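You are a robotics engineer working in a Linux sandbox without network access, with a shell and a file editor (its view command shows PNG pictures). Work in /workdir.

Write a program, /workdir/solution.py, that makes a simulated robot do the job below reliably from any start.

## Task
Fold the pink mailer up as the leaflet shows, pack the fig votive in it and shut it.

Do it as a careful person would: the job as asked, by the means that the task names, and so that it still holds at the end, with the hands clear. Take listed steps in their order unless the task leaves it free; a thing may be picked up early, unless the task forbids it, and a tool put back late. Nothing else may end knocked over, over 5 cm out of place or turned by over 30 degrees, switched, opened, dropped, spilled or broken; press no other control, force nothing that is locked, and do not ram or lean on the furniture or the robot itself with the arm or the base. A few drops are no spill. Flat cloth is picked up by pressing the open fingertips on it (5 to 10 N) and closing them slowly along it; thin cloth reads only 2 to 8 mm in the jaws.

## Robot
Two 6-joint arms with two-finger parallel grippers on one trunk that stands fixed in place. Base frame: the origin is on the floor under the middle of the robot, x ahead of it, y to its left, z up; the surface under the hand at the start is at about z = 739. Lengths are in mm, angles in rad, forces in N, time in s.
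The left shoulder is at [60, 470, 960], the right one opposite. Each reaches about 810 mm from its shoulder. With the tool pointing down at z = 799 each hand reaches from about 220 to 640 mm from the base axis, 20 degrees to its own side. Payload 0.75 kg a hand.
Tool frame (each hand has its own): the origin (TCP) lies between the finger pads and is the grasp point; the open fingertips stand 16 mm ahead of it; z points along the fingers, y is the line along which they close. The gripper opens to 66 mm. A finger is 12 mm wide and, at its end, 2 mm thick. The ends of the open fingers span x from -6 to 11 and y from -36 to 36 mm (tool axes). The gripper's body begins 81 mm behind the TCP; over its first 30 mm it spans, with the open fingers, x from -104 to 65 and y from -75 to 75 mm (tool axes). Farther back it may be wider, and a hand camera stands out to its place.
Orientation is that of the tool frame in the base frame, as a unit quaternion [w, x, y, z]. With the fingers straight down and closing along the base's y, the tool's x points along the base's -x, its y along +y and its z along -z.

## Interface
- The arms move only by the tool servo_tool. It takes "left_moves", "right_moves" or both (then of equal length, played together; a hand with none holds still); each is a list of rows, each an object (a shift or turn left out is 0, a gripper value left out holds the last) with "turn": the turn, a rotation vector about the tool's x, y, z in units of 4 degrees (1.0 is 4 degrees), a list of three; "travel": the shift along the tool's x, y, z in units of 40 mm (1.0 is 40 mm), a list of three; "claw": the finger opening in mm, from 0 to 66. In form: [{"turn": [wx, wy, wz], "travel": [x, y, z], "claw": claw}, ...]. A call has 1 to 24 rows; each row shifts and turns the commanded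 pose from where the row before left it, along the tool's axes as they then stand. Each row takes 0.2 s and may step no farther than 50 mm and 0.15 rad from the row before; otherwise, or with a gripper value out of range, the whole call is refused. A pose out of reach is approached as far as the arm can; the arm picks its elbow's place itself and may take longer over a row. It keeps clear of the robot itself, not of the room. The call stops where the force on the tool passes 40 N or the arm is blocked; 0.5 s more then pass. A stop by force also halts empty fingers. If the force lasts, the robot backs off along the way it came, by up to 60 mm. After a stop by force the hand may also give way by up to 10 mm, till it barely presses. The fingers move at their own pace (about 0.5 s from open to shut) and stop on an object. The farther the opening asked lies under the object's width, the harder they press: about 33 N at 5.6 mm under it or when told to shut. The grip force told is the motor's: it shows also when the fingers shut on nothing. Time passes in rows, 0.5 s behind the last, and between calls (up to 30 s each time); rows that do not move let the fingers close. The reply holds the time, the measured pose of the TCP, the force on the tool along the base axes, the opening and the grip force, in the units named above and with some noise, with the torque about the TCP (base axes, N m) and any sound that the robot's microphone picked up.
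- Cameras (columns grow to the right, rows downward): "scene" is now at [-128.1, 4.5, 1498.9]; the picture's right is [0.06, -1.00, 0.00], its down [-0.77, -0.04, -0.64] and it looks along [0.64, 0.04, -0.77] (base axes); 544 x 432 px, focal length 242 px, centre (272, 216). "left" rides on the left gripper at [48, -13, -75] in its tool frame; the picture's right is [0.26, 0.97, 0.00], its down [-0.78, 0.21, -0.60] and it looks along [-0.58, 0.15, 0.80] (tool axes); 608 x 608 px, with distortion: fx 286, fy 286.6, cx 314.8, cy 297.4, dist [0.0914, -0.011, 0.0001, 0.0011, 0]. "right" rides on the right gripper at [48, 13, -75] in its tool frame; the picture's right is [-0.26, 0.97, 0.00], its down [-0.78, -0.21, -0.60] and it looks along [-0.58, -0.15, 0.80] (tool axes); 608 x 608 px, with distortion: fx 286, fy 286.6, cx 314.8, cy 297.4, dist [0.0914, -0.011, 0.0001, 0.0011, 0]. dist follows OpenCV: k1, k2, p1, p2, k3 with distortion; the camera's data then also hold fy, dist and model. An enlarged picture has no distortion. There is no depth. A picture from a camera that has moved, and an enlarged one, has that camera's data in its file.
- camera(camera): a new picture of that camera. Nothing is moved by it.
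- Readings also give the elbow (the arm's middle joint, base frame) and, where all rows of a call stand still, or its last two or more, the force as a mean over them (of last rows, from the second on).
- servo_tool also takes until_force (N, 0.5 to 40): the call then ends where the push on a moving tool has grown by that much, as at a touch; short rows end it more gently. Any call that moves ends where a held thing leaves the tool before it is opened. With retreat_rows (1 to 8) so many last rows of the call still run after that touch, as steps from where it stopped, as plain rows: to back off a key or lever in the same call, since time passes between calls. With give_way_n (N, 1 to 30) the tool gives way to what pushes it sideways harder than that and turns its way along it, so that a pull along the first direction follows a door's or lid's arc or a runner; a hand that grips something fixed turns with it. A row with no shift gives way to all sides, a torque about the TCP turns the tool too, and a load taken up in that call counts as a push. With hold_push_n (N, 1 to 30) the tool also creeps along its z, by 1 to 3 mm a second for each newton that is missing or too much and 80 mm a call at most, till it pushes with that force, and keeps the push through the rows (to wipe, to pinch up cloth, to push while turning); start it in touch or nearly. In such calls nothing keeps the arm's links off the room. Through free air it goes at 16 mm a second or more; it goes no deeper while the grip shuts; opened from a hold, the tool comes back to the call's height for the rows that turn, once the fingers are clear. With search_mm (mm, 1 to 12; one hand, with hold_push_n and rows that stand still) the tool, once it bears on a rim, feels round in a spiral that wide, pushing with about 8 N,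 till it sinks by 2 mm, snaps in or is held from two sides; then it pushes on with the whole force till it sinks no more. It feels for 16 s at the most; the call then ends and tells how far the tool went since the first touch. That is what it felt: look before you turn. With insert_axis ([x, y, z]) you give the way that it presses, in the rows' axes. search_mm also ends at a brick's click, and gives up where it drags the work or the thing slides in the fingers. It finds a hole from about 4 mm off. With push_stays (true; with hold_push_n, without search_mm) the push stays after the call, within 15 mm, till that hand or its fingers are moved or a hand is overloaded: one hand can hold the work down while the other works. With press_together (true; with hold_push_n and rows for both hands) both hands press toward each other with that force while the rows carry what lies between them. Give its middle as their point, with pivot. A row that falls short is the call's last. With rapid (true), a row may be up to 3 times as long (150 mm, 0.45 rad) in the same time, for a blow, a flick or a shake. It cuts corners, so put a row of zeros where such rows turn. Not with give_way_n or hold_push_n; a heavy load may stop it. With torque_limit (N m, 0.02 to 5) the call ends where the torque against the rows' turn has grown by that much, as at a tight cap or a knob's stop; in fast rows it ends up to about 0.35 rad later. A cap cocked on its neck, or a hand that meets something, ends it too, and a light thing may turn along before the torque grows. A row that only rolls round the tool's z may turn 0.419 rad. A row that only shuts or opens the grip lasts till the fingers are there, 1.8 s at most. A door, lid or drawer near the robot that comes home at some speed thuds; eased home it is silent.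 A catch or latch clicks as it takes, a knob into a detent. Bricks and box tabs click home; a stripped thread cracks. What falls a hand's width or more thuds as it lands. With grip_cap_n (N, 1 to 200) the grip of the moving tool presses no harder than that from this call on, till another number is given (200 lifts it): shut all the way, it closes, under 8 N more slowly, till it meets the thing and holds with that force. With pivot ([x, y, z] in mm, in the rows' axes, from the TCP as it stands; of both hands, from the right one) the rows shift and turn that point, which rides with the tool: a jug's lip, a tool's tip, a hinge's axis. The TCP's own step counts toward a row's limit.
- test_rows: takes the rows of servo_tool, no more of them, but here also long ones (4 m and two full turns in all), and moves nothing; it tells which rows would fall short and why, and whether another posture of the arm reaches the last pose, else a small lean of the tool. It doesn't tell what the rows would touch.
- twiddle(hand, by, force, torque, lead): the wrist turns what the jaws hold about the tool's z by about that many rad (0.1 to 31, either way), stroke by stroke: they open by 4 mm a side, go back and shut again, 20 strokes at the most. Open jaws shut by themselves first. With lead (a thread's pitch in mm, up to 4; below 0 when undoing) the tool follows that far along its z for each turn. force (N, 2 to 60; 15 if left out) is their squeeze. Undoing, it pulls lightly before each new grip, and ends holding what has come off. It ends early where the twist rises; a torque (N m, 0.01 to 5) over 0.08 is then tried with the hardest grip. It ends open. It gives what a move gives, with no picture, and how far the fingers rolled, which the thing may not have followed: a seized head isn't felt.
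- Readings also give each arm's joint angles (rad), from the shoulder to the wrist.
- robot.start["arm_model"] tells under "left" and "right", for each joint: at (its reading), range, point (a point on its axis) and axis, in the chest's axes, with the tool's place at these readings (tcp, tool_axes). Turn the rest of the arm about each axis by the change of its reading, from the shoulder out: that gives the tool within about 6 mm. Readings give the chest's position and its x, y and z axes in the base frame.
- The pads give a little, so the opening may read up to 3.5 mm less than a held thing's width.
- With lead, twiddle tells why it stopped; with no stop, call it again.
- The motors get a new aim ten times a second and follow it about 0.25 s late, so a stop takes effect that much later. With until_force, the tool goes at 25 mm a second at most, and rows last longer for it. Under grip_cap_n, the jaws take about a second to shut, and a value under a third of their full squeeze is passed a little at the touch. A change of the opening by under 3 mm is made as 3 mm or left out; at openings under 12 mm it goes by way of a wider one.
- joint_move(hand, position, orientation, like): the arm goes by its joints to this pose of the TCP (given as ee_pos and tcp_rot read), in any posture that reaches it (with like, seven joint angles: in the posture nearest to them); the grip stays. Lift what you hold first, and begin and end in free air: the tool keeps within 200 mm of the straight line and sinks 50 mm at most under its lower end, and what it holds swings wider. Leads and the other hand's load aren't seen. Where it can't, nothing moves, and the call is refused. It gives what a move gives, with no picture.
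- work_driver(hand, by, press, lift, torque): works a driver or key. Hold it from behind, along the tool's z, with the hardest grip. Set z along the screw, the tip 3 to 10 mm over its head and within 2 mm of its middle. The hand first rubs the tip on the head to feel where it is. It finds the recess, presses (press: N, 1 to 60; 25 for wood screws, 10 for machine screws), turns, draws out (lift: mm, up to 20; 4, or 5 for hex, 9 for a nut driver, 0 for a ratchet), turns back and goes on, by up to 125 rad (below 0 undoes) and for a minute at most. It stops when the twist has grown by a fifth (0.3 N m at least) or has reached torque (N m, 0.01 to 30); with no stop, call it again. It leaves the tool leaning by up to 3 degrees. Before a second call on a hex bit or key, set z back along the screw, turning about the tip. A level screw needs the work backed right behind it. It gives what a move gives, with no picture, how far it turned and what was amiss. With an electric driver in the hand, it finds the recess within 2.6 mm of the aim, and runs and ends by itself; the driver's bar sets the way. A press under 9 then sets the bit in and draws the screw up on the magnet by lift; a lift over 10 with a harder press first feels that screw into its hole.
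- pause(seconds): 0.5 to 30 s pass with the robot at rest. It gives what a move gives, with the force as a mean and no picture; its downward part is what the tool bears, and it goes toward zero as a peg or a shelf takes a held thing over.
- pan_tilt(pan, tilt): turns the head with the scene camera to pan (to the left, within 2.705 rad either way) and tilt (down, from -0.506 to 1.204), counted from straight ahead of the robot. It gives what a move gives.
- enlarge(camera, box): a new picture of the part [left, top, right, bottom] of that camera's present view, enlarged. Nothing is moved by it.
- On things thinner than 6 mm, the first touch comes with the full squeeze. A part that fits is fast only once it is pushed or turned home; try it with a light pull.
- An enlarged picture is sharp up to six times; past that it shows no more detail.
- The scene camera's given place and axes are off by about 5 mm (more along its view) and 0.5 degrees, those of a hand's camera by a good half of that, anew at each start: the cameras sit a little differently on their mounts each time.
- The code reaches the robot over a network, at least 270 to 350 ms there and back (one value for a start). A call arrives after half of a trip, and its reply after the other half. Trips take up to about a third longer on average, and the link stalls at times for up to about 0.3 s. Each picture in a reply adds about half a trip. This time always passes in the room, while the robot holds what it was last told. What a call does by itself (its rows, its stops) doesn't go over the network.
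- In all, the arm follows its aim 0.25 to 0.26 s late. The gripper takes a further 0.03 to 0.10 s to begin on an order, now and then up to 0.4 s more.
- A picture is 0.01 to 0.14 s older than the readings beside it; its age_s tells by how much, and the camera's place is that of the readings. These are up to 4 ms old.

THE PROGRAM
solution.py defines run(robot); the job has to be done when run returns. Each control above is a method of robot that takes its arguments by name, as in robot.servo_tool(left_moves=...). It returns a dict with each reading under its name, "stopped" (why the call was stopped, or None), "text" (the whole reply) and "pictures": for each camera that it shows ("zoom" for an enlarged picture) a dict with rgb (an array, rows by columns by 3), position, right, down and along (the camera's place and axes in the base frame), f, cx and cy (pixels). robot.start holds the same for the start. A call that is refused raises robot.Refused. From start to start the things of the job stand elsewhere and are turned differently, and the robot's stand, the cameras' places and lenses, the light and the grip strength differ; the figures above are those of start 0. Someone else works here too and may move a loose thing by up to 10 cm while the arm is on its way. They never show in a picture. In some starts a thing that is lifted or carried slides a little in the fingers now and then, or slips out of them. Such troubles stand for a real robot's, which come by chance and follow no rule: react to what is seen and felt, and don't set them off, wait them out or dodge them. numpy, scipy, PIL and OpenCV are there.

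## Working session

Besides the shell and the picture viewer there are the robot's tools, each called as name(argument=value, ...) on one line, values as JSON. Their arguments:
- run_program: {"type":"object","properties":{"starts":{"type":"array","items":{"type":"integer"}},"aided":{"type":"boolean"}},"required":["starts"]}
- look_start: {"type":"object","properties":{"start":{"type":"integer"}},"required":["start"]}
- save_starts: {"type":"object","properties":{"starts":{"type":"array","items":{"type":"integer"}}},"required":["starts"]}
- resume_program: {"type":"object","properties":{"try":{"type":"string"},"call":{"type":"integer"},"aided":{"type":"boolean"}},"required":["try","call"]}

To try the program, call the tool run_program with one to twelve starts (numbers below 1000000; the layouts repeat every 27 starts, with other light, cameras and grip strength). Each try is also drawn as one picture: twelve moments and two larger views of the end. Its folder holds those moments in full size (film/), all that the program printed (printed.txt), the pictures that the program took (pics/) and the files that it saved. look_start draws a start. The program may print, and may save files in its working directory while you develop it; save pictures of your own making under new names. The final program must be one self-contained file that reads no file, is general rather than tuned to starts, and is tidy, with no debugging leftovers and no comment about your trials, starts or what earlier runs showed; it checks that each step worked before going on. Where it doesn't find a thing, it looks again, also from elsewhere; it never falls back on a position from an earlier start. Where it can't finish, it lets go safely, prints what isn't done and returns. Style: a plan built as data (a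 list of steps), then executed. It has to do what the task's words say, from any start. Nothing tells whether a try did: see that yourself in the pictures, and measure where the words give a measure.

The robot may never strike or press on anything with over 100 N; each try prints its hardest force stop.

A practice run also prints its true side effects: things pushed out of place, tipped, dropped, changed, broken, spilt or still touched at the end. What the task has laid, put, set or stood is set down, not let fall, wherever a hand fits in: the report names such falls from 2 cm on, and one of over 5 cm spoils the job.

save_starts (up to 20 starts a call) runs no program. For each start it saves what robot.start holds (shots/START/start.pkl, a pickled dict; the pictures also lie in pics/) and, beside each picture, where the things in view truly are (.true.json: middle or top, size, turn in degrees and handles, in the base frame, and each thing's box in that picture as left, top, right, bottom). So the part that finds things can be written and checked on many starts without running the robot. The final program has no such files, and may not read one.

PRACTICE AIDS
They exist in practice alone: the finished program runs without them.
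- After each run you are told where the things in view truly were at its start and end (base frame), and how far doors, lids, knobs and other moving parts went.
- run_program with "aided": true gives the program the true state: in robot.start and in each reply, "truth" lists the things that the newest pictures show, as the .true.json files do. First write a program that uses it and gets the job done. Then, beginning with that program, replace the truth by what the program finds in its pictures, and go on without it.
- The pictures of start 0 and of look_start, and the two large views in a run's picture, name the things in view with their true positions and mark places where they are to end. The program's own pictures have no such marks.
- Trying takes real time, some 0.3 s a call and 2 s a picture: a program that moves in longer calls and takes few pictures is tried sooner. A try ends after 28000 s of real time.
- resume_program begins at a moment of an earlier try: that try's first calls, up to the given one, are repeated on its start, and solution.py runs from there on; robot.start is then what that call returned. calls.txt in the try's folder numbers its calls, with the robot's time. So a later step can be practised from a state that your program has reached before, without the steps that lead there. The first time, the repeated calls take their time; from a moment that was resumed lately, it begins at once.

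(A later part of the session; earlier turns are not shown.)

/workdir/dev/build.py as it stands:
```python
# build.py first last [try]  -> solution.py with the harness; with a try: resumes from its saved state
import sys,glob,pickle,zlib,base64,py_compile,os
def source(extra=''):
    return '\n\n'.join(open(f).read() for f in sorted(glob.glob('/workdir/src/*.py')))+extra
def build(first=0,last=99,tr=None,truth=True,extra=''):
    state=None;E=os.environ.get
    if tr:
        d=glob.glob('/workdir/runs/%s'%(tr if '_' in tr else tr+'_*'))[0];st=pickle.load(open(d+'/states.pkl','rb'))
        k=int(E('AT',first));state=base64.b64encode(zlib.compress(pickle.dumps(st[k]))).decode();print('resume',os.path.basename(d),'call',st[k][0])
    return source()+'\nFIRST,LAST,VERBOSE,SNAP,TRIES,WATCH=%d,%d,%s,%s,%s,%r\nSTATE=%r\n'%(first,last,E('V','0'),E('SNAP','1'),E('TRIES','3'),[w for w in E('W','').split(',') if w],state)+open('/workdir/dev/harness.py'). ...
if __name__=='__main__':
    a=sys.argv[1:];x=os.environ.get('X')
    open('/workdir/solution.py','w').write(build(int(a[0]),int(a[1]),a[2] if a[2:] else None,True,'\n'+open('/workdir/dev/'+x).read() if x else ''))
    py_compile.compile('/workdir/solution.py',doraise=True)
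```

run_program(starts=[1,4,5,6,8,10], aided=true)

```text
start 1: the program ran to its end; ended at 1274 s after 565 calls; force stops 0; side effects: none; picture: runs/067_start1/film.png
truly, at the start (base frame, mm): pink mailer middle [392.0, 124.0, 742.0], turned -45.0 degrees; fig votive middle [633.0, -73.0, 768.0], turned -36.0 degrees; pink mailer inside top [395.0, 127.0, 744.0], turned -45.0 degrees; pink mailer left outer wall middle [309.0, 207.0, 742.0], turned to -0.0 degrees (shut 90.0, open 0.0); pink mailer left front ear middle [255.0, 142.0, 742.0], turned to 0.0 degrees (shut 90.0, open 0.0); pink mailer left wall top middle [286.0, 230.0, 742.0], turned to -0.0 degrees (shut 90.0, open 0.0); pink mailer left inner wall middle [263.0, 253.0, 742.0], turned to -0.0 degrees (shut 90.0, open 0.0); pink mailer front wall middle [332.0, 63.0, 742.0], turned to 0.0 degrees (shut 90.0, open 0.0); pink mailer left back ear middle [375.0, 261.0, 743.0], turned to -0.0 degrees (shut 90.0, open 0.0); pink mailer back wall middle [453.0, 185.0, 743.0], turned to 0.2 degrees (shut 90.0, open 0.0); grey silicone mat middle [482.0, 195.0, 741.0], turned -135.0 degrees; pink mailer left lid wing middle [444.0, 315.0, 743.0], turned to 0.0 degrees (shut 90.0, open 0.0); pink mailer right outer wall middle [476.0, 40.0, 742.0], turned to -0.0 degrees (shut 90.0, open 0.0); pink mailer right front ear middle [410.0, -14.0, 742.0], turned to 0.0 degrees (shut 90.0, open 0.0); pink mailer lid middle [513.0, 244.0, 743.0], turned to 0.1 degrees (shut 90.0, open 0.0); pink mailer right back ear middle [530.0, 106.0, 743.0], turned to -0.0 degrees (shut 90.0, open 0.0)
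truly, at the end (base frame, mm): pink mailer middle [370.0, 62.0, 742.0], turned -86.0 degrees; fig votive middle [382.0, 39.0, 761.0], turned -52.0 degrees; stencil wallet middle [531.0, 608.0, 904.0], turned -135.0 degrees; pink mailer left wall top middle [364.0, 147.0, 801.0], turned to 85.4 degrees (shut 90.0, open 0.0); pink mailer left outer wall middle [364.0, 150.0, 772.0], turned to 89.5 degrees (shut 90.0, open 0.0); pink mailer left front ear middle [332.0, 145.0, 771.0], turned to 89.5 degrees (shut 90.0, open 0.0); pink mailer left inner wall middle [364.0, 143.0, 773.0], turned to 93.9 degrees (shut 90.0, open 0.0); pink mailer left lid wing middle [365.0, 135.0, 778.0], turned to 99.1 degrees (shut 90.0, open 0.0); pink mailer left back ear middle [395.0, 149.0, 770.0], turned to 89.5 degrees (shut 90.0, open 0.0); cling film box middle [432.0, 707.0, 930.0], turned -135.0 degrees; baking paper roll middle [476.0, 681.0, 886.0], turned -135.0 degrees; grey silicone mat middle [482.0, 195.0, 741.0], turned -135.0 degrees; pink mailer lid middle [370.0, 62.0, 799.0], turned to 91.1 degrees (shut 90.0, open 0.0); olive craft mat middle [610.0, 458.0, 740.0], turned -135.0 degrees; pink mailer front wall middle [313.0, 58.0, 771.0], turned to 89.2 degrees (shut 90.0, open 0.0); pink mailer tuck flap middle [316.0, 58.0, 771.0], turned to 88.5 degrees (shut 90.0, open 0.0)
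truly, parts that move: pink mailer left outer wall turns from 90 (shut) to 0 (open) degrees: -0 at the start, -0 to 90.5 on the way, 89.5 at the end; pink mailer left front ear turns from 90 (shut) to 0 (open) degrees: 0 at the start, -10.5 to 155.3 on the way, 89.5 at the end; pink mailer left wall top turns from 90 (shut) to 0 (open) degrees: -0 at the start, -0 to 97.5 on the way, 85.4 at the end; pink mailer left inner wall turns from 90 (shut) to 0 (open) degrees: -0 at the start, -0 to 109.5 on the way, 93.9 at the end; pink mailer front wall turns from 90 (shut) to 0 (open) degrees: 0 at the start, 0 to 141.4 on the way, 89.2 at the end; pink mailer left back ear turns from 90 (shut) to 0 (open) degrees: -0 at the start, -15.7 to 153.9 on the way, 89.5 at the end; pink mailer back wall turns from 90 (shut) to 0 (open) degrees: 0.2 at the start, -0.5 to 143.4 on the way, 91.2 at the end; pink mailer left lid wing turns from 90 (shut) to 0 (open) degrees: 0 at the start, -9.9 to 169.5 on the way, 99.1 at the end
d box 1,-1,0 0/0 f=87 b=70 Rbe=89 
== 9 fold the right front ear (249, 596s)
  end box 0,0,0 0/0 Rfe=89 
== 10 fold the left back ear (259, 622s)
  end box 1,0,0 0/0 b=74 lid=-22 Lbe=89 
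== 11 fold the left front ear (281, 667s)
  end box 1,-1,0 0/1 Lfe=90 
== 12 raise the left outer wall (291, 692s)
  seen 438 0.94 err 0,1,0 lid+4
  end box 0,-1,2 0/1 Lo=42 
== 13 raise the right outer wall (306, 724s)
  seen 489 0.85 err 0,1,0 Ro+50
TROUBLE the card does not stand as it should []
  TROUBLE the card does not stand as it should box 0,-1,0 0/0 Ro=43 |l -44,-59,31 e-1,0,0 r0,0,0 F-4,-1,9 g2 
  seen 500 0.87 err 0,1,0 Ro+50
  seen 484 0.85 err -1,1,0 Ro+50
  end box 0,-1,0 0/0 Ro=46 
== 14 lock the left inner wall (358, 826s)
   [380 heard click, click]
  seen 345 0.94 err 1,2,-1 Rbe-4
  end box -1,-2,2 1/1 b=90 Lo=90 Lt=81 Li=98 Rbe=92 
== 15 lock the right inner wall (384, 880s)
  seen 398 0.92 err -2,2,1 
   [405 heard click, click]
  end box 1,-1,2 -1/1 f=89 Lt=83 Rbe=90 Rt=81 Ri=98 
== 16 pack the fig votive (411, 934s)
found 637,-72,748 err [ 3.4 -0.6 -3.5]
label [638.7 -69.1 783. ] 22.8 633,-71,752 err [-0.9  0.6  0.6]
label [631.9 -70.5 787. ] 21.7 632,-70,752 err [-1.1  1.   0.4]
  end box 1,-1,0 -1/0 fig 25,11,20/0 Li=96 
== 17 crease the tuck flap (445, 994s)
  end box 1,-1,0 -1/0 fig 24,10,20/0 tuck=70 
== 18 fold the right wing (456, 1032s)
  end box 1,0,0 0/0 fig 24,11,20/0 Rlidw=95 
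== 19 fold the left wing (466, 1058s)
  end box 0,-1,1 0/0 Llidw=99 Ro=90 
== 20 draw the lid forward (486, 1102s)
  end box 1,0,0 0/0 fig 24,9,20/0 lid=19 
== 21 tuck the lid in (497, 1127s)
  seen 415 0.91 err -1,0,0 lid-55
TROUBLE the card does not stand as it should []
  TROUBLE the card does not stand as it should box 1,0,0 0/0 fig 25,9,20/0 lid=91 tuck=89 Lt=85 Li=94 
  seen 358 0.93 err -1,0,0 lid-37
  seen 332 0.91 err -1,0,0 lid-37 Rlidw-6
  seen 357 0.92 err -1,0,0 lid-37
TROUBLE the card does not stand as it should []
  TROUBLE the card does not stand as it should box 1,0,0 0/0 
  seen 358 0.92 err -1,0,0 lid-37
  seen 332 0.91 err -1,0,0 lid-37 Rlidw-6
  seen 358 0.92 err -1,1,0 lid-37
TROUBLE the card does not stand as it should []
  TROUBLE the card does not stand as it should box 1,-1,0 0/0 
  seen 358 0.92 err -1,1,0 lid-37
  seen 330 0.92 err 0,1,0 lid-38 Rlidw-6
  seen 358 0.92 err -1,1,0 lid-37
TROUBLE the card does not stand as it should []
  TROUBLE the card does not stand as it should box 1,-1,0 0/0 
FAILED the card does not stand as it should

start 4: the program ran to its end; ended at 1201 s after 557 calls; force stops 0; side effects: none; picture: runs/067_start4/film.png
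truly, at the start (base frame, mm): pink mailer middle [392.0, 53.0, 742.0], turned -45.0 degrees; fig votive middle [611.0, -205.0, 767.0], turned -6.0 degrees; pink mailer inside top [395.0, 56.0, 744.0], turned -45.0 degrees; pink mailer left outer wall middle [309.0, 136.0, 742.0], turned to -0.0 degrees (shut 90.0, open 0.0); pink mailer left wall top middle [286.0, 160.0, 742.0], turned to -0.0 degrees (shut 90.0, open 0.0); pink mailer left back ear middle [375.0, 191.0, 743.0], turned to -0.0 degrees (shut 90.0, open 0.0); pink mailer right front ear middle [410.0, -85.0, 742.0], turned to 0.0 degrees (shut 90.0, open 0.0); pink mailer left inner wall middle [263.0, 183.0, 742.0], turned to -0.0 degrees (shut 90.0, open 0.0); pink mailer left front ear middle [255.0, 71.0, 742.0], turned to 0.0 degrees (shut 90.0, open 0.0); pink mailer back wall middle [453.0, 114.0, 743.0], turned to 0.2 degrees (shut 90.0, open 0.0); pink mailer front wall middle [332.0, -8.0, 742.0], turned to 0.0 degrees (shut 90.0, open 0.0); grey silicone mat middle [482.0, 124.0, 741.0], turned -135.0 degrees; pink mailer right wall top middle [499.0, -54.0, 742.0], turned to -0.0 degrees (shut 90.0, open 0.0); pink mailer left lid wing middle [444.0, 244.0, 743.0], turned to 0.0 degrees (shut 90.0, open 0.0); pink mailer right outer wall middle [476.0, -30.0, 742.0], turned to -0.0 degrees (shut 90.0, open 0.0); pink mailer right inner wall middle [522.0, -76.0, 742.0], turned to -0.0 degrees (shut 90.0, open 0.0)
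truly, at the end (base frame, mm): pink mailer middle [355.0, 24.0, 742.0], turned -87.0 degrees; fig votive middle [367.0, 3.0, 761.0], turned -57.0 degrees; pink mailer inside top [359.0, 24.0, 744.0], turned -87.0 degrees; cling film box middle [432.0, 637.0, 930.0], turned -135.0 degrees; baking paper roll middle [476.0, 610.0, 886.0], turned -135.0 degrees; pink mailer left wall top middle [351.0, 109.0, 802.0], turned to 84.6 degrees (shut 90.0, open 0.0); grey woven basket middle [497.0, 649.0, 858.0], turned -135.0 degrees; pink mailer left outer wall middle [350.0, 112.0, 772.0], turned to 89.5 degrees (shut 90.0, open 0.0); pink mailer left inner wall middle [351.0, 105.0, 773.0], turned to 94.6 degrees (shut 90.0, open 0.0); pink mailer left back ear middle [381.0, 111.0, 770.0], turned to 89.5 degrees (shut 90.0, open 0.0); pink mailer left front ear middle [319.0, 108.0, 771.0], turned to 89.5 degrees (shut 90.0, open 0.0); pink mailer left lid wing middle [351.0, 98.0, 777.0], turned to 98.3 degrees (shut 90.0, open 0.0); cedar votive middle [600.0, -290.0, 767.0], turned -26.0 degrees; black brush case middle [579.0, 657.0, 892.0], turned -135.0 degrees; olive craft mat middle [610.0, 387.0, 740.0], turned -135.0 degrees; pink mailer right wall top middle [359.0, -61.0, 802.0], turned to 80.8 degrees (shut 90.0, open 0.0)
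truly, parts that move: pink mailer left outer wall turns from 90 (shut) to 0 (open) degrees: -0 at the start, -0 to 90.5 on the way, 89.5 at the end; pink mailer left wall top turns from 90 (shut) to 0 (open) degrees: -0 at the start, -0 to 96 on the way, 84.6 at the end; pink mailer left back ear turns from 90 (shut) to 0 (open) degrees: -0 at the start, -15.5 to 152.8 on the way, 89.5 at the end; pink mailer right front ear turns from 90 (shut) to 0 (open) degrees: 0 at the start, -12.2 to 155.2 on the way, 89.5 at the end; pink mailer left inner wall turns from 90 (shut) to 0 (open) degrees: -0 at the start, -0 to 109.9 on the way, 94.6 at the end; pink mailer left front ear turns from 90 (shut) to 0 (open) degrees: 0 at the start, -12.2 to 154.4 on the way, 89.5 at the end; pink mailer back wall turns from 90 (shut) to 0 (open) degrees: 0.2 at the start, -2.2 to 143.4 on the way, 91.3 at the end; pink mailer front wall turns from 90 (shut) to 0 (open) degrees: 0 at the start, 0 to 142.3 on the way, 89.1 at the end
 lift the front wall (113, 186s)
  seen 447 0.79 err 0,0,0 f-4
   [168 stop: row 3 (left hand): the held thing left the tool; the commanded p]
   [170 stop: row 4 (left hand): the held thing left the tool; the commanded p]
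   [173 stop: row 3 (left hand): the held thing left the tool; the commanded p]
  end box 0,0,0 0/0 fig 338,-27,26/0 
== 6 set the front wall (181, 342s)
  end box 0,1,0 0/0 
== 7 raise the back wall (199, 423s)
  end box 1,-1,1 -1/1 f=91 b=80 lid=-27 Lbe=-3 Rbe=-3 
== 8 fold the right back ear (232, 540s)
  end box 1,-1,0 0/0 f=88 b=70 Rbe=88 
== 9 fold the right front ear (260, 592s)
  end box 0,0,0 0/0 Rfe=89 
== 10 fold the left back ear (270, 616s)
  end box 1,-1,0 0/1 b=72 Lbe=88 
== 11 fold the left front ear (295, 663s)
  end box 1,-1,0 0/1 Lfe=89 
== 12 raise the left outer wall (305, 688s)
  end box 0,-1,0 -1/0 Lo=42 
== 13 raise the right outer wall (318, 716s)
  seen 333 0.82 err -1,0,0 Ro+51
TROUBLE the card does not stand as it should []
  TROUBLE the card does not stand as it should box 1,0,0 0/0 Ro=43 |l -44,-58,31 e0,1,0 r0,0,0 F-3,0,10 g2 
  seen 345 0.82 err -1,0,0 Ro+51
  seen 333 0.82 err 0,0,0 Ro+52
  seen 331 0.82 err 0,1,1 Ro+48
TROUBLE the card does not stand as it should []
  TROUBLE the card does not stand as it should box 0,-1,0 -1/0 Ro=46 |l -47,-58,31 e-1,-1,0 r0,1,0 F-3,-2,8 g2 
  seen 344 0.81 err 0,1,1 Ro+48
  seen 331 0.82 err -1,0,0 Ro+48
  end box 1,-1,0 0/0 
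== 14 lock the left inner wall (399, 869s)
   [422 heard click, click]
  seen 385 0.95 err 1,1,-1 Rbe-4
  end box -1,-1,3 1/2 b=89 Lo=90 Lt=80 Li=99 Rbe=92 
== 15 lock the right inner wall (426, 924s)
  seen 436 0.96 err -2,2,1 
   [450 heard click, click]
  end box 1,-1,2 0/1 Lt=83 Rbe=90 Rt=81 Ri=98 
== 16 pack the fig votive (454, 976s)
found 622,-200,748 err [ 4.3 -1.4 -2.5]
label [ 618.3 -196.2  782.7] 22.2 617,-198,750 err [-0.7  0.5  0.1]
label [ 617.4 -197.5  785.3] 21.9 617,-198,751 err [-0.4  0.8  0.4]
  end box 0,-1,0 0/0 fig 22,11,20/0 Li=97 
== 17 crease the tuck flap (489, 1034s)
  end box 0,-1,1 0/0 fig 23,11,21/0 f=89 b=91 lid=-20 tuck=67 
== 18 fold the right wing (500, 1071s)
  seen 420 0.95 err -1,0,0 lid+4
  end box 1,0,1 0/1 fig 22,11,21/1 Rlidw=97 
== 19 fold the left wing (510, 1097s)
  end box 0,0,0 0/0 fig 22,11,20/0 lid=-23 tuck=70 Llidw=98 Ro=90 
== 20 draw the lid forward (530, 1139s)
  end box 1,0,0 0/0 fig 22,11,20/0 
== 21 tuck the lid in (541, 1163s)
  seen 467 0.96 err -1,0,0 lid-4
  end box 1,0,0 0/0 Lt=85 Li=95

start 5: the program ran to its end; ended at 1203 s after 536 calls; force stops 0; side effects: none; picture: runs/067_start5/film.png
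truly, at the start (base frame, mm): pink mailer middle [357.0, 88.0, 742.0], turned -45.0 degrees; fig votive middle [599.0, -143.0, 767.0], turned 170.0 degrees; pink mailer inside top [360.0, 91.0, 744.0], turned -45.0 degrees; pink mailer lid middle [478.0, 209.0, 743.0], turned to 0.1 degrees (shut 90.0, open 0.0); pink mailer left lid wing middle [408.0, 279.0, 743.0], turned to 0.0 degrees (shut 90.0, open 0.0); pink mailer back wall middle [418.0, 149.0, 743.0], turned to 0.2 degrees (shut 90.0, open 0.0); grey silicone mat middle [446.0, 160.0, 741.0], turned -135.0 degrees; pink mailer left back ear middle [339.0, 226.0, 743.0], turned to -0.0 degrees (shut 90.0, open 0.0); pink mailer tuck flap middle [535.0, 266.0, 744.0], turned to -0.0 degrees (shut 90.0, open 0.0); pink mailer right lid wing middle [548.0, 140.0, 743.0], turned to 0.0 degrees (shut 90.0, open 0.0); pink mailer left outer wall middle [274.0, 172.0, 742.0], turned to -0.0 degrees (shut 90.0, open 0.0); pink mailer right back ear middle [495.0, 71.0, 743.0], turned to -0.0 degrees (shut 90.0, open 0.0); pink mailer left wall top middle [250.0, 195.0, 742.0], turned to -0.0 degrees (shut 90.0, open 0.0); mailer leaflet middle [676.0, 308.0, 874.0], turned -45.0 degrees; pink mailer left inner wall middle [228.0, 218.0, 742.0], turned to -0.0 degrees (shut 90.0, open 0.0); pink mailer right outer wall middle [441.0, 5.0, 742.0], turned to -0.0 degrees (shut 90.0, open 0.0)
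truly, at the end (base frame, mm): pink mailer middle [383.0, -3.0, 742.0], turned -89.0 degrees; fig votive middle [392.0, -26.0, 761.0], turned 141.0 degrees; pink mailer inside top [387.0, -3.0, 744.0], turned -89.0 degrees; stencil wallet middle [495.0, 573.0, 904.0], turned -135.0 degrees; cling film box middle [396.0, 672.0, 930.0], turned -135.0 degrees; baking paper roll middle [441.0, 646.0, 886.0], turned -135.0 degrees; olive craft mat middle [574.0, 423.0, 740.0], turned -135.0 degrees; pink mailer left wall top middle [381.0, 82.0, 802.0], turned to 83.8 degrees (shut 90.0, open 0.0); pink mailer right wall top middle [385.0, -88.0, 802.0], turned to 81.7 degrees (shut 90.0, open 0.0); grey silicone mat middle [446.0, 160.0, 741.0], turned -135.0 degrees; grey woven basket middle [462.0, 685.0, 858.0], turned -135.0 degrees; rose votive middle [568.0, -225.0, 767.0], turned 157.0 degrees; mailer leaflet middle [678.0, 309.0, 874.0], turned -46.0 degrees; pink mailer left outer wall middle [381.0, 86.0, 772.0], turned to 89.6 degrees (shut 90.0, open 0.0); pink mailer right outer wall middle [385.0, -91.0, 772.0], turned to 89.6 degrees (shut 90.0, open 0.0); pink mailer left front ear middle [349.0, 82.0, 771.0], turned to 89.5 degrees (shut 90.0, open 0.0)
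truly, parts that move: pink mailer lid turns from 90 (shut) to 0 (open) degrees: 0.1 at the start, -49.9 to 91.1 on the way, 91 at the end; pink mailer left lid wing turns from 90 (shut) to 0 (open) degrees: 0 at the start, -9.6 to 167.3 on the way, 96.4 at the end; pink mailer back wall turns from 90 (shut) to 0 (open) degrees: 0.2 at the start, -2.8 to 143.3 on the way, 91.2 at the end; pink mailer left back ear turns from 90 (shut) to 0 (open) degrees: -0 at the start, -15 to 154.2 on the way, 89.5 at the end; pink mailer tuck flap turns from 90 (shut) to 0 (open) degrees: -0 at the start, -0.8 to 142.6 on the way, 88.5 at the end; pink mailer right lid wing turns from 90 (shut) to 0 (open) degrees: 0 at the start, 0 to 166.3 on the way, 96.4 at the end; pink mailer left outer wall turns from 90 (shut) to 0 (open) degrees: -0 at the start, -0 to 90.4 on the way, 89.6 at the end; pink mailer right back ear turns from 90 (shut) to 0 (open) degrees: -0 at the start, -15 to 154.3 on the way, 89.5 at the end
== 0 find the blank (0, 0s)
  seen 567 0.85 err -10,2,0 
== 1 gauge the left arm (7, 6s)
== 2 gauge the right arm (59, 107s)
== 3 settle the frame (111, 193s)
  seen 567 0.85 err 4,-7,0 
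  mine-true [-8.1  0.7  1.7]
== 4 choose where to work (112, 193s)
  work [370.   0.]
== 5 lift the front wall (113, 193s)
  end box 0,0,0 0/0 fig 339,4,26/1 
== 6 set the front wall (182, 356s)
  end box -1,0,0 0/0 
== 7 raise the back wall (199, 436s)
  end box 1,-2,2 -1/1 f=92 b=80 lid=-28 
== 8 fold the right back ear (230, 550s)
  end box 1,-1,0 0/0 f=88 b=69 Rbe=89 
== 9 fold the right front ear (253, 597s)
  end box 0,-1,0 0/0 Rfe=88 
== 10 fold the left back ear (263, 622s)
  end box -1,-1,0 -1/0 b=71 Lbe=89 
== 11 fold the left front ear (285, 666s)
  end box 0,-1,0 0/0 Lfe=88 
== 12 raise the left outer wall (295, 691s)
  end box 0,-1,0 0/0 Lo=43 
== 13 raise the right outer wall (308, 720s)
  end box 0,-1,0 0/0 Ro=42 
== 14 lock the left inner wall (333, 769s)
  seen 465 0.96 err 2,3,-1 
   [354 heard click, click]
  seen 393 0.96 err 2,3,-1 
  end box -2,-3,3 1/2 b=88 Lo=90 Lt=81 Li=98 Rbe=92 
== 15 lock the right inner wall (358, 821s)
   [382 heard click, click]
  end box 1,-2,1 0/1 Lt=84 Li=96 Rbe=90 Rt=82 Ri=98 
== 16 pack the fig votive (386, 874s)
found 596,-144,749 err [ 3.2 -1.1 -2.5]
label [ 595.8 -141.5  783.7] 22.1 594,-142,751 err [ 1.7  0.3 -0.5]
label [ 594.2 -142.3  785.7] 21.9 594,-143,751 err [ 1.1  0.1 -0. ]
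  end box 0,-1,0 0/0 fig 23,8,20/0 Rfe=90 Ro=90 
== 17 crease the tuck flap (417, 927s)
  end box -1,-1,0 0/0 fig 23,9,20/0 f=89 b=91 lid=-24 tuck=70 
== 18 fold the right wing (428, 965s)
  end box -1,-1,1 1/1 fig 22,8,21/1 Rlidw=97 
== 19 fold the left wing (438, 991s)
  end box 0,-1,0 0/0 fig 22,7,20/0 Llidw=98 
== 20 draw the lid forward (458, 1034s)
  end box -1,-1,0 0/0 fig 23,7,20/0 
== 21 tuck the lid in (469, 1058s)
TROUBLE the card does not stand as it should []
  TROUBLE the card does not stand as it should box 0,-1,0 0/0 
  seen 356 0.93 err 0,1,0 lid-54 Llidw-5
TROUBLE the card does not stand as it should []
  TROUBLE the card does not stand as it should box 0,-1,0 0/0 
  seen 320 0.93 err 0,1,0 Llidw-4 lid-37 Rlidw+5
TROUBLE the card does not stand as it should []
  TROUBLE the card does not stand as it should box 0,-1,0 0/0 
  seen 315 0.93 err 0,1,0 lid-37 Rlidw+5
TROUBLE the card does not stand as it should []
  TROUBLE the card does not stand as it should box 0,-1,0 0/0 
FAILED the card does not stand as it should

start 6: the program ran to its end; ended at 1246 s after 544 calls; force stops 0; side effects: none; picture: runs/067_start6/film.png
truly, at the start (base frame, mm): pink mailer middle [322.0, 124.0, 742.0], turned -45.0 degrees; fig votive middle [544.0, -112.0, 767.0], turned -53.0 degrees; pink mailer inside top [325.0, 127.0, 744.0], turned -45.0 degrees; mailer leaflet middle [641.0, 344.0, 874.0], turned -45.0 degrees; pink mailer tuck flap middle [499.0, 301.0, 744.0], turned to -0.0 degrees (shut 90.0, open 0.0); pink mailer lid middle [442.0, 244.0, 743.0], turned to 0.1 degrees (shut 90.0, open 0.0); pink mailer left lid wing middle [373.0, 315.0, 743.0], turned to 0.0 degrees (shut 90.0, open 0.0); stencil wallet middle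 [456.0, 605.0, 907.0], turned -135.0 degrees; olive craft mat middle [539.0, 458.0, 740.0], turned -135.0 degrees; grey silicone mat middle [411.0, 195.0, 741.0], turned -135.0 degrees; pink mailer right lid wing middle [513.0, 175.0, 743.0], turned to 0.0 degrees (shut 90.0, open 0.0); pink mailer back wall middle [383.0, 185.0, 743.0], turned to 0.2 degrees (shut 90.0, open 0.0); pink mailer left back ear middle [304.0, 261.0, 743.0], turned to -0.0 degrees (shut 90.0, open 0.0); pink mailer right back ear middle [459.0, 106.0, 743.0], turned to -0.0 degrees (shut 90.0, open 0.0); pink mailer right front ear middle [340.0, -14.0, 742.0], turned to 0.0 degrees (shut 90.0, open 0.0); pink mailer front wall middle [261.0, 63.0, 742.0], turned to 0.0 degrees (shut 90.0, open 0.0)
truly, at the end (base frame, mm): pink mailer middle [343.0, 17.0, 742.0], turned -86.0 degrees; fig votive middle [353.0, -9.0, 761.0], turned -87.0 degrees; pink mailer inside top [347.0, 17.0, 744.0], turned -86.0 degrees; stencil wallet middle [460.0, 608.0, 904.0], turned -135.0 degrees; baking paper roll middle [406.0, 681.0, 886.0], turned -135.0 degrees; cling film box middle [361.0, 707.0, 930.0], turned -135.0 degrees; grey silicone mat middle [411.0, 195.0, 741.0], turned -135.0 degrees; pink mailer left wall top middle [336.0, 101.0, 801.0], turned to 86.8 degrees (shut 90.0, open 0.0); mailer leaflet middle [641.0, 344.0, 874.0], turned -45.0 degrees; olive craft mat middle [539.0, 458.0, 740.0], turned -135.0 degrees; cedar votive middle [483.0, -170.0, 767.0], turned -70.0 degrees; pink mailer left outer wall middle [336.0, 105.0, 772.0], turned to 89.5 degrees (shut 90.0, open 0.0); pink mailer left back ear middle [367.0, 104.0, 770.0], turned to 89.5 degrees (shut 90.0, open 0.0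); pink mailer left inner wall middle [336.0, 98.0, 773.0], turned to 92.5 degrees (shut 90.0, open 0.0); pink mailer left front ear middle [304.0, 99.0, 771.0], turned to 89.5 degrees (shut 90.0, open 0.0); pink mailer left lid wing middle [337.0, 91.0, 777.0], turned to 97.5 degrees (shut 90.0, open 0.0)
truly, parts that move: pink mailer tuck flap turns from 90 (shut) to 0 (open) degrees: -0 at the start, -0 to 144.4 on the way, 88.4 at the end; pink mailer lid turns from 90 (shut) to 0 (open) degrees: 0.1 at the start, -48.7 to 91.2 on the way, 91.2 at the end; pink mailer left lid wing turns from 90 (shut) to 0 (open) degrees: 0 at the start, -12.2 to 167.1 on the way, 97.5 at the end; pink mailer right lid wing turns from 90 (shut) to 0 (open) degrees: 0 at the start, -10.2 to 168 on the way, 98.1 at the end; pink mailer back wall turns from 90 (shut) to 0 (open) degrees: 0.2 at the start, -2.9 to 143.4 on the way, 91.2 at the end; pink mailer left back ear turns from 90 (shut) to 0 (open) degrees: -0 at the start, -3.6 to 154.4 on the way, 89.5 at the end; pink mailer right back ear turns from 90 (shut) to 0 (open) degrees: -0 at the start, -15.6 to 154.1 on the way, 89.5 at the end; pink mailer right front ear turns from 90 (shut) to 0 (open) degrees: 0 at the start, -11.3 to 155.3 on the way, 89.5 at the end
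5, 552s)
  seen 415 0.93 err 0,1,0 lid+4
  end box 1,-1,0 0/0 fig 131,197,26/1 f=88 b=70 lid=-25 Rbe=89 
== 9 fold the right front ear (249, 603s)
  end box 0,-1,0 0/0 Rfe=90 
== 10 fold the left back ear (259, 628s)
  end box 1,-1,0 0/1 Lbe=89 
== 11 fold the left front ear (282, 674s)
  end box 1,-1,1 0/1 Lfe=89 
== 12 raise the left outer wall (292, 700s)
  end box 0,-1,1 0/1 Lo=43 
== 13 raise the right outer wall (305, 729s)
  end box 1,-1,0 0/0 fig 137,196,26/1 Ro=42 
== 14 lock the left inner wall (332, 782s)
  seen 462 0.94 err 1,3,-1 Rfe-4
   [350 stop: row 14 (left hand): the held thing left the tool; the commanded ]
   [356 heard click, click]
  seen 374 0.94 err 1,3,-1 
  end box -1,-3,3 1/2 b=89 Lt=81 Li=98 Rbe=92 
== 15 lock the right inner wall (362, 845s)
  seen 431 0.91 err -1,2,0 
   [388 heard click, click]
  seen 348 0.93 err 0,2,1 
  end box 0,-2,1 -1/1 Lo=90 Lt=86 Li=95 Rbe=90 Rt=81 Ri=98 
== 16 pack the fig votive (392, 903s)
found 553,-119,744 err [ 4.5 -0.5 -2.5]
label [ 550.3 -115.8  778.9] 22.2 549,-117,746 err [-0.   1.1  0. ]
label [ 549.5 -117.5  781.4] 22.0 549,-118,747 err [-0.   0.3  0.9]
  end box 0,-2,0 0/0 fig 26,8,20/0 
== 17 crease the tuck flap (424, 959s)
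  seen 390 0.97 err 0,1,0 lid+4
  end box 0,-1,0 0/0 fig 25,7,20/0 b=91 tuck=70 
== 18 fold the right wing (436, 998s)
  end box -1,-2,0 0/0 Rlidw=98 
== 19 fold the left wing (446, 1025s)
  seen 445 0.96 err 0,2,0 lid+4
  end box 1,-1,0 0/0 Llidw=98 Ro=90 
== 20 draw the lid forward (466, 1069s)
  end box 0,-2,0 0/0 
== 21 tuck the lid in (477, 1094s)
  seen 360 0.93 err 0,2,0 Lt-4 Llidw-9
TROUBLE the card does not stand as it should []
  TROUBLE the card does not stand as it should box 0,-2,0 0/0 Li=93 
  seen 420 0.91 err 0,2,1 Lt-4 Llidw-6
  seen 355 0.93 err 0,2,1 Lt-4 Llidw-7 lid-57
  seen 421 0.90 err -1,1,1 Lt-4 Llidw-6
TROUBLE the card does not stand as it should []
  TROUBLE the card does not stand as it should box 1,-1,0 -1/0 
  seen 419 0.91 err -1,1,1 Lt-4 Llidw-6
  seen 352 0.92 err -1,1,1 Lt-4 lid-57 Llidw-7
  seen 422 0.91 err 0,1,1 Lt-4 Li+4 Llidw-6
TROUBLE the card does not stand as it should []
  TROUBLE the card does not stand as it should box 0,-1,0 -1/0 
  seen 423 0.91 err 0,1,1 Lt-4 Li+4 Llidw-6
  seen 351 0.92 err 0,1,1 Lt-4 lid-57 Llidw-7 Li+4
  seen 422 0.91 err 0,1,1 Lt-5 Li+4 Llidw-6
TROUBLE the card does not stand as it should []
  TROUBLE the card does not stand as it should box 0,-1,0 -1/0 
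FAILED the card does not stand as it should

start 8: the program ran to its end; ended at 1201 s after 535 calls; force stops 0; side effects: none; picture: runs/067_start8/film.png
truly, at the start (base frame, mm): pink mailer middle [428.0, 88.0, 742.0], turned -45.0 degrees; fig votive middle [648.0, -89.0, 768.0], turned -37.0 degrees; pink mailer inside top [431.0, 91.0, 744.0], turned -45.0 degrees; pink mailer left wall top middle [321.0, 195.0, 742.0], turned to -0.0 degrees (shut 90.0, open 0.0); pink mailer left outer wall middle [344.0, 172.0, 742.0], turned to -0.0 degrees (shut 90.0, open 0.0); pink mailer left inner wall middle [298.0, 218.0, 742.0], turned to -0.0 degrees (shut 90.0, open 0.0); pink mailer left back ear middle [410.0, 226.0, 743.0], turned to -0.0 degrees (shut 90.0, open 0.0); pink mailer left front ear middle [290.0, 106.0, 742.0], turned to 0.0 degrees (shut 90.0, open 0.0); pink mailer left lid wing middle [479.0, 279.0, 743.0], turned to 0.0 degrees (shut 90.0, open 0.0); pink mailer back wall middle [489.0, 149.0, 743.0], turned to 0.2 degrees (shut 90.0, open 0.0); grey silicone mat middle [517.0, 160.0, 741.0], turned -135.0 degrees; pink mailer front wall middle [367.0, 28.0, 742.0], turned to 0.0 degrees (shut 90.0, open 0.0); pink mailer lid middle [548.0, 209.0, 743.0], turned to 0.1 degrees (shut 90.0, open 0.0); pink mailer tuck flap middle [605.0, 266.0, 744.0], turned to -0.0 degrees (shut 90.0, open 0.0); pink mailer right back ear middle [565.0, 71.0, 743.0], turned to -0.0 degrees (shut 90.0, open 0.0); pink mailer right outer wall middle [511.0, 5.0, 742.0], turned to -0.0 degrees (shut 90.0, open 0.0)
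truly, at the end (base frame, mm): pink mailer middle [353.0, 87.0, 742.0], turned -86.0 degrees; fig votive middle [364.0, 63.0, 761.0], turned -65.0 degrees; pink mailer inside top [357.0, 87.0, 744.0], turned -86.0 degrees; pink mailer left wall top middle [346.0, 172.0, 801.0], turned to 88.5 degrees (shut 90.0, open 0.0); pink mailer left outer wall middle [346.0, 175.0, 772.0], turned to 89.5 degrees (shut 90.0, open 0.0); cling film box middle [467.0, 672.0, 930.0], turned -135.0 degrees; pink mailer left inner wall middle [347.0, 168.0, 772.0], turned to 90.8 degrees (shut 90.0, open 0.0); pink mailer left lid wing middle [348.0, 161.0, 777.0], turned to 96.6 degrees (shut 90.0, open 0.0); pink mailer left front ear middle [315.0, 170.0, 771.0], turned to 89.5 degrees (shut 90.0, open 0.0); pink mailer left back ear middle [377.0, 174.0, 770.0], turned to 89.5 degrees (shut 90.0, open 0.0); baking paper roll middle [511.0, 646.0, 886.0], turned -135.0 degrees; pink mailer lid middle [353.0, 87.0, 799.0], turned to 91.2 degrees (shut 90.0, open 0.0); pink mailer back wall middle [409.0, 91.0, 772.0], turned to 91.2 degrees (shut 90.0, open 0.0); pink mailer front wall middle [296.0, 83.0, 771.0], turned to 89.2 degrees (shut 90.0, open 0.0); pink mailer tuck flap middle [299.0, 83.0, 770.0], turned to 88.4 degrees (shut 90.0, open 0.0); grey woven basket middle [533.0, 685.0, 858.0], turned -135.0 degrees
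truly, parts that move: pink mailer left wall top turns from 90 (shut) to 0 (open) degrees: -0 at the start, -0 to 98.1 on the way, 88.5 at the end; pink mailer left outer wall turns from 90 (shut) to 0 (open) degrees: -0 at the start, -0 to 90.5 on the way, 89.5 at the end; pink mailer left inner wall turns from 90 (shut) to 0 (open) degrees: -0 at the start, -0 to 109.7 on the way, 90.8 at the end; pink mailer left back ear turns from 90 (shut) to 0 (open) degrees: -0 at the start, -13.1 to 152.5 on the way, 89.5 at the end; pink mailer left front ear turns from 90 (shut) to 0 (open) degrees: 0 at the start, -11.1 to 154.6 on the way, 89.5 at the end; pink mailer left lid wing turns from 90 (shut) to 0 (open) degrees: 0 at the start, -10.4 to 167.2 on the way, 96.6 at the end; pink mailer back wall turns from 90 (shut) to 0 (open) degrees: 0.2 at the start, -2.1 to 142.4 on the way, 91.2 at the end; pink mailer front wall turns from 90 (shut) to 0 (open) degrees: 0 at the start, 0 to 141.7 on the way, 89.2 at the end
 Lo=43 
== 13 raise the right outer wall (304, 710s)
  seen 575 0.97 err 0,1,0 Llidw-5
  seen 424 0.97 err 0,1,0 Llidw-5
  seen 411 0.97 err 0,1,0 Llidw-5
  seen 442 0.96 err -1,1,0 Llidw-5
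  end box 1,-1,0 0/0 Llidw=5 Ro=42 
== 14 lock the left inner wall (328, 759s)
  seen 459 0.97 err 1,2,-1 
   [352 heard click, click]
  seen 374 0.96 err 1,3,-1 Rbe-5 lid-6
  end box -1,-3,3 1/2 b=89 Lo=90 Lt=80 Li=99 Rbe=91 
== 15 lock the right inner wall (356, 815s)
  seen 465 0.97 err 0,0,0 Llidw-5
  seen 406 0.96 err 0,0,0 Llidw-5
  seen 397 0.93 err -2,2,1 Llidw-5
   [376 heard click, click]
  seen 318 0.96 err -1,2,0 Llidw-5
  end box 1,-2,2 0/1 f=89 Lt=83 Rbe=90 Rt=81 Ri=98 
== 16 pack the fig votive (380, 861s)
  seen 387 0.98 err 0,1,0 Llidw-5
found 656,-96,748 err [ 4.8 -1.3 -3.5]
label [654.5 -93.6 783.1] 22.3 652,-95,751 err [ 0.6  0.  -1. ]
label [652.  -95.  785.6] 21.9 651,-95,751 err [ 0.5 -0.1 -0.6]
  seen 385 0.97 err 0,1,0 Llidw-5
  seen 384 0.97 err 0,1,0 Llidw-5
  end box 0,-1,0 0/0 fig 24,7,20/0 Li=97 
== 17 crease the tuck flap (416, 923s)
  seen 379 0.97 err 0,1,0 Llidw-5
  end box 0,0,0 0/0 tuck=68 Llidw=-2 
== 18 fold the right wing (427, 960s)
  seen 456 0.97 err -1,1,0 lid+5
  end box 1,-1,0 0/0 fig 25,8,20/0 Rlidw=96 
== 19 fold the left wing (437, 987s)
  seen 485 0.97 err -1,1,0 lid+5
  seen 486 0.97 err -1,1,0 lid+5
  end box 0,-1,0 0/0 b=91 Llidw=98 Ro=90 
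== 20 draw the lid forward (457, 1030s)
  end box 0,0,0 0/0 fig 26,9,20/0 lid=18 tuck=71 
== 21 tuck the lid in (468, 1055s)
  seen 410 0.92 err 0,0,0 Lt-5 Li+5 lid-55
TROUBLE the card does not stand as it should []
  TROUBLE the card does not stand as it should box 0,0,0 0/0 lid=91 tuck=89 Lt=87 Li=92 
  seen 354 0.93 err 0,0,0 Lt-5 Li+5 lid-37
  seen 326 0.92 err 0,0,0 Lt-5 Li+5 lid-37 Rlidw-8
  seen 352 0.92 err -1,1,1 Lt-6 Li+6 lid-37
TROUBLE the card does not stand as it should []
  TROUBLE the card does not stand as it should box 1,-1,0 -1/0 
  seen 352 0.92 err -1,1,1 Lt-6 Li+6 lid-37
  seen 327 0.92 err -1,1,1 Lt-6 Li+6 lid-37 Rlidw-8
  seen 353 0.92 err -1,1,1 Lt-6 Li+6 lid-37
TROUBLE the card does not stand as it should []
  TROUBLE the card does not stand as it should box 1,-1,0 -1/0 
  seen 353 0.92 err -1,1,1 Lt-6 Li+6 lid-37
  seen 327 0.91 err 0,1,1 Lt-6 Li+6 lid-37 Rlidw-8
  seen 352 0.93 err 0,1,0 Lt-6 Li+6 lid-37
TROUBLE the card does not stand as it should []
  TROUBLE the card does not stand as it should box 0,-1,0 0/0 
FAILED the card does not stand as it should

start 10: the program ran to its end; ended at 843 s after 369 calls; force stops 0; side effects: vt mailer front is still touched; picture: runs/067_start10/film.png
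truly, at the start (base frame, mm): pink mailer middle [392.0, 53.0, 742.0], turned -45.0 degrees; fig votive middle [612.0, -125.0, 768.0], turned -37.0 degrees; pink mailer inside top [395.0, 56.0, 744.0], turned -45.0 degrees; pink mailer left outer wall middle [309.0, 136.0, 742.0], turned to -0.0 degrees (shut 90.0, open 0.0); pink mailer left wall top middle [286.0, 160.0, 742.0], turned to -0.0 degrees (shut 90.0, open 0.0); pink mailer left front ear middle [255.0, 71.0, 742.0], turned to 0.0 degrees (shut 90.0, open 0.0); pink mailer left inner wall middle [263.0, 183.0, 742.0], turned to -0.0 degrees (shut 90.0, open 0.0); pink mailer left back ear middle [375.0, 191.0, 743.0], turned to -0.0 degrees (shut 90.0, open 0.0); pink mailer front wall middle [332.0, -8.0, 742.0], turned to 0.0 degrees (shut 90.0, open 0.0); pink mailer back wall middle [453.0, 114.0, 743.0], turned to 0.2 degrees (shut 90.0, open 0.0); grey silicone mat middle [482.0, 124.0, 741.0], turned -135.0 degrees; pink mailer left lid wing middle [444.0, 244.0, 743.0], turned to 0.0 degrees (shut 90.0, open 0.0); pink mailer right front ear middle [410.0, -85.0, 742.0], turned to 0.0 degrees (shut 90.0, open 0.0); pink mailer lid middle [513.0, 174.0, 743.0], turned to 0.1 degrees (shut 90.0, open 0.0); pink mailer right outer wall middle [476.0, -30.0, 742.0], turned to -0.0 degrees (shut 90.0, open 0.0); pink mailer right back ear middle [530.0, 35.0, 743.0], turned to -0.0 degrees (shut 90.0, open 0.0)
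truly, at the end (base frame, mm): pink mailer middle [373.0, -5.0, 742.0], turned -90.0 degrees; fig votive middle [612.0, -125.0, 768.0], turned -37.0 degrees; pink mailer inside top [377.0, -5.0, 744.0], turned -90.0 degrees; pink mailer right front ear middle [340.0, -94.0, 771.0], turned to 80.4 degrees (shut 90.0, open 0.0); pink mailer front wall middle [315.0, -5.0, 771.0], turned to 88.0 degrees (shut 90.0, open 0.0); pink mailer right outer wall middle [373.0, -123.0, 743.0], turned to 0.9 degrees (shut 90.0, open 0.0); pink mailer right back ear middle [413.0, -89.0, 776.0], turned to 90.3 degrees (shut 90.0, open 0.0); pink mailer right wall top middle [373.0, -156.0, 743.0], turned to 0.4 degrees (shut 90.0, open 0.0); pink mailer back wall middle [437.0, -4.0, 771.0], turned to 74.5 degrees (shut 90.0, open 0.0); pink mailer left front ear middle [339.0, 81.0, 771.0], turned to 88.1 degrees (shut 90.0, open 0.0); pink mailer right inner wall middle [373.0, -188.0, 744.0], turned to 0.1 degrees (shut 90.0, open 0.0); pink mailer left back ear middle [412.0, 81.0, 777.0], turned to 88.3 degrees (shut 90.0, open 0.0); pink mailer left outer wall middle [372.0, 103.0, 765.0], turned to 48.7 degrees (shut 90.0, open 0.0); pink mailer right lid wing middle [481.0, -103.0, 842.0], turned to -0.2 degrees (shut 90.0, open 0.0); pink mailer lid middle [480.0, -4.0, 842.0], turned to -25.4 degrees (shut 90.0, open 0.0); pink mailer left wall top middle [372.0, 125.0, 790.0], turned to 1.4 degrees (shut 90.0, open 0.0)
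truly, parts that move: pink mailer left outer wall turns from 90 (shut) to 0 (open) degrees: -0 at the start, -0 to 90.3 on the way, 48.7 at the end; pink mailer left wall top turns from 90 (shut) to 0 (open) degrees: -0 at the start, -0 to 12.4 on the way, 1.4 at the end; pink mailer left front ear turns from 90 (shut) to 0 (open) degrees: 0 at the start, -11 to 153.4 on the way, 88.1 at the end; pink mailer left inner wall turns from 90 (shut) to 0 (open) degrees: -0 at the start, -0 to 11 on the way, 1.4 at the end; pink mailer left back ear turns from 90 (shut) to 0 (open) degrees: -0 at the start, -22.2 to 153.4 on the way, 88.3 at the end; pink mailer front wall turns from 90 (shut) to 0 (open) degrees: 0 at the start, 0 to 141.7 on the way, 88 at the end; pink mailer back wall turns from 90 (shut) to 0 (open) degrees: 0.2 at the start, -2.3 to 145.7 on the way, 74.5 at the end; pink mailer left lid wing turns from 90 (shut) to 0 (open) degrees: 0 at the start, 0 to 0.8 on the way, 0.8 at the end
== 0 find the blank (0, 0s)
  seen 614 0.92 err 5,7,0 
== 1 gauge the left arm (7, 6s)
== 2 gauge the right arm (59, 103s)
== 3 settle the frame (111, 190s)
  seen 614 0.92 err -11,-7,0 
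  mine-true [-4.2  5.  -4.4]
== 4 choose where to work (112, 190s)
  work [365.   3.]
== 5 lift the front wall (113, 190s)
  end box 1,0,0 0/0 fig 283,29,27/0 
== 6 set the front wall (179, 348s)
  end box 0,0,0 0/0 
== 7 raise the back wall (194, 426s)
  seen 444 0.94 err -1,0,0 Lbe+10 Rbe+10
  end box 1,0,1 0/1 f=92 b=82 lid=-27 Lbe=-10 Rbe=-10 
== 8 fold the right back ear (227, 542s)
  seen 585 0.93 err -1,0,0 Lbe+10
  seen 449 0.93 err -1,1,0 Lbe+10 Rbe+10
  seen 408 0.96 err 0,0,0 Lbe+10 Rbe+10
  seen 364 0.95 err -1,1,0 Lbe+10
  end box 1,-1,0 0/0 f=88 b=71 Rbe=90 
== 9 fold the right front ear (249, 587s)
  seen 368 0.94 err -1,1,0 Lbe+10
  end box 1,-1,0 0/0 Rfe=88 
== 10 fold the left back ear (259, 612s)
  seen 508 0.95 err -1,1,0 Lbe+10
  seen 397 0.94 err -1,1,1 Lbe+10
  seen 370 0.94 err -1,0,0 Lbe+10
  end box 1,0,1 0/1 b=74 Lbe=88 
== 11 fold the left front ear (281, 656s)
  end box 0,-1,1 0/1 Lfe=88 
== 12 raise the left outer wall (291, 681s)
  seen 372 0.79 err -2,1,0 Lo+52
TROUBLE the card does not stand as it should []
  TROUBLE the card does not stand as it should box 2,-1,0 0/0 Lo=43 |r 46,-58,32 e0,0,0 r0,0,0 F4,-1,9 g2 
  seen 491 0.84 err -1,1,0 Lo+52
  seen 377 0.80 err -1,1,0 Lo+52
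  seen 379 0.79 err -1,1,0 Lo+52
  seen 380 0.79 err -1,0,0 Lo+48
TROUBLE the card does not stand as it should []
  TROUBLE the card does not stand as it should box 1,0,0 0/0 Lo=46 Rfe=80 |r 45,-58,31 e1,-1,0 r0,0,0 F4,-1,8 g2 
  seen 507 0.84 err -1,0,0 Lo+48
  seen 381 0.79 err -2,0,0 Lo+49
  seen 375 0.79 err -1,0,0 Lo+49
  seen 375 0.79 err -1,0,0 Lo+47
TROUBLE the card does not stand as it should []
  TROUBLE the card does not stand as it should box 1,0,0 0/0 Lo=48 |r 45,-58,31 e0,-1,0 r-1,0,0 F3,-1,8 g2 
  seen 506 0.83 err -1,0,0 Lo+47
  seen 387 0.79 err -1,0,0 Lo+47
  seen 374 0.79 err -1,0,0 Lo+47
  seen 380 0.79 err -2,0,0 Lo+46
TROUBLE the card does not stand as it should []
  TROUBLE the card does not stand as it should box 2,0,0 0/0 |r 46,-58,31 e0,0,0 r0,0,0 F4,-2,10 g2 
FAILED the card does not stand as it should
```

```bash
cd /workdir; cat dev/v.py dev/thawk.py; grep -n "enlarge" runs/067_start10/calls.txt | sed -n 1,400p | awk -F: '$1>285 && $1<315' | cut -c1-120
```

```text
# vision test helpers
from build import build
import glob,pickle,time
exec(build(0,0,None,True));DRY=True
np.set_printoptions(suppress=True,linewidth=200,precision=2)
def load(tr,sub=''):
    d=glob.glob('/workdir/runs/%s'%(tr if '_' in tr else tr+'_*'))[0];L=pickle.load(open(d+'/log.pkl','rb'));last={};out=[]
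    for i,(n,k,r) in enumerate(L):
        last.update(r)
        if n in('enlarge','camera'):
            p=dict(list(r['pictures'].values())[0]);p['rgb']=cv2.imdecode(p['png'],1)[:,:,::-1].copy()
            out.append(dict(i=i,n=n,k=k,pic=p,read=dict(last),truth=r.get('truth') or last.get('truth')))
    return L,out
def overlay(view,box,angles,z=2,win=2):
    im=cv2.resize(np.uint8(view.rgb[:,:,::-1]),None,fx=z,fy=z,interpolation=cv2.INTER_CUBIC)
    e,px,st=match(view,box,angles,win);P=view.pixels(edge_places(e,box,angles))
    for p,s in zip(P,st):
        c=(255,128,0) if np.isnan(s) else (0,200,0) if s>.25 else (0,0,255)
        if abs(p).max()<3000: cv2.circle(im,tuple(int(x) for x in ((p+.5)*z-.5)*16),18,c,-1,cv2.LINE_AA,4)
    return im
def tile(ims,cols,path='/workdir/pics/a.png',w=None):
    H=max(i.shape[0] for i in ims);W=max(i.shape[1] for i in ims)
    ims=[cv2.copyMakeBorder(i,0,H-i.shape[0],0,W-i.shape[1],0) for i in ims]
    while len(ims)%cols: ims.append(ims[0]*0)
    im=np.vstack([np.hstack(ims[i:i+cols]) for i in range(0,len(ims),cols)])
    if w: im=cv2.resize(im,None,fx=w/im.shape[1],fy=w/im.shape[1],interpolation=cv2.INTER_AREA)
    cv2.imwrite(path,im)
# load a saved state locally: from thawk import *; job=state('054',27)
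from build import build
import glob,pickle
exec(build(0,0,None,True));DRY=True
exec(open('/workdir/dev/col.py').read())
np.set_printoptions(suppress=True,linewidth=200,precision=2)
class Stop(Exception): pass
class Fake:
    Refused=Stop
    def __getattr__(s,n):
        def f(**k): print(n,{a:np.round(b,2) if isinstance(b,list) and not isinstance(b[0],dict) else '' for a,b in k.items()});raise Stop
        return f
def state(tr,k):
    d=glob.glob('/workdir/runs/%s_*'%tr)[0];return thaw(pickle.load(open(d+'/states.pkl','rb'))[k][1],Fake())
291:291 681.0 s enlarge
303:303 708.8 s enlarge
307:307 716.1 s enlarge
310:310 721.6 s enlarge
314:314 727.0 s enlarge
```

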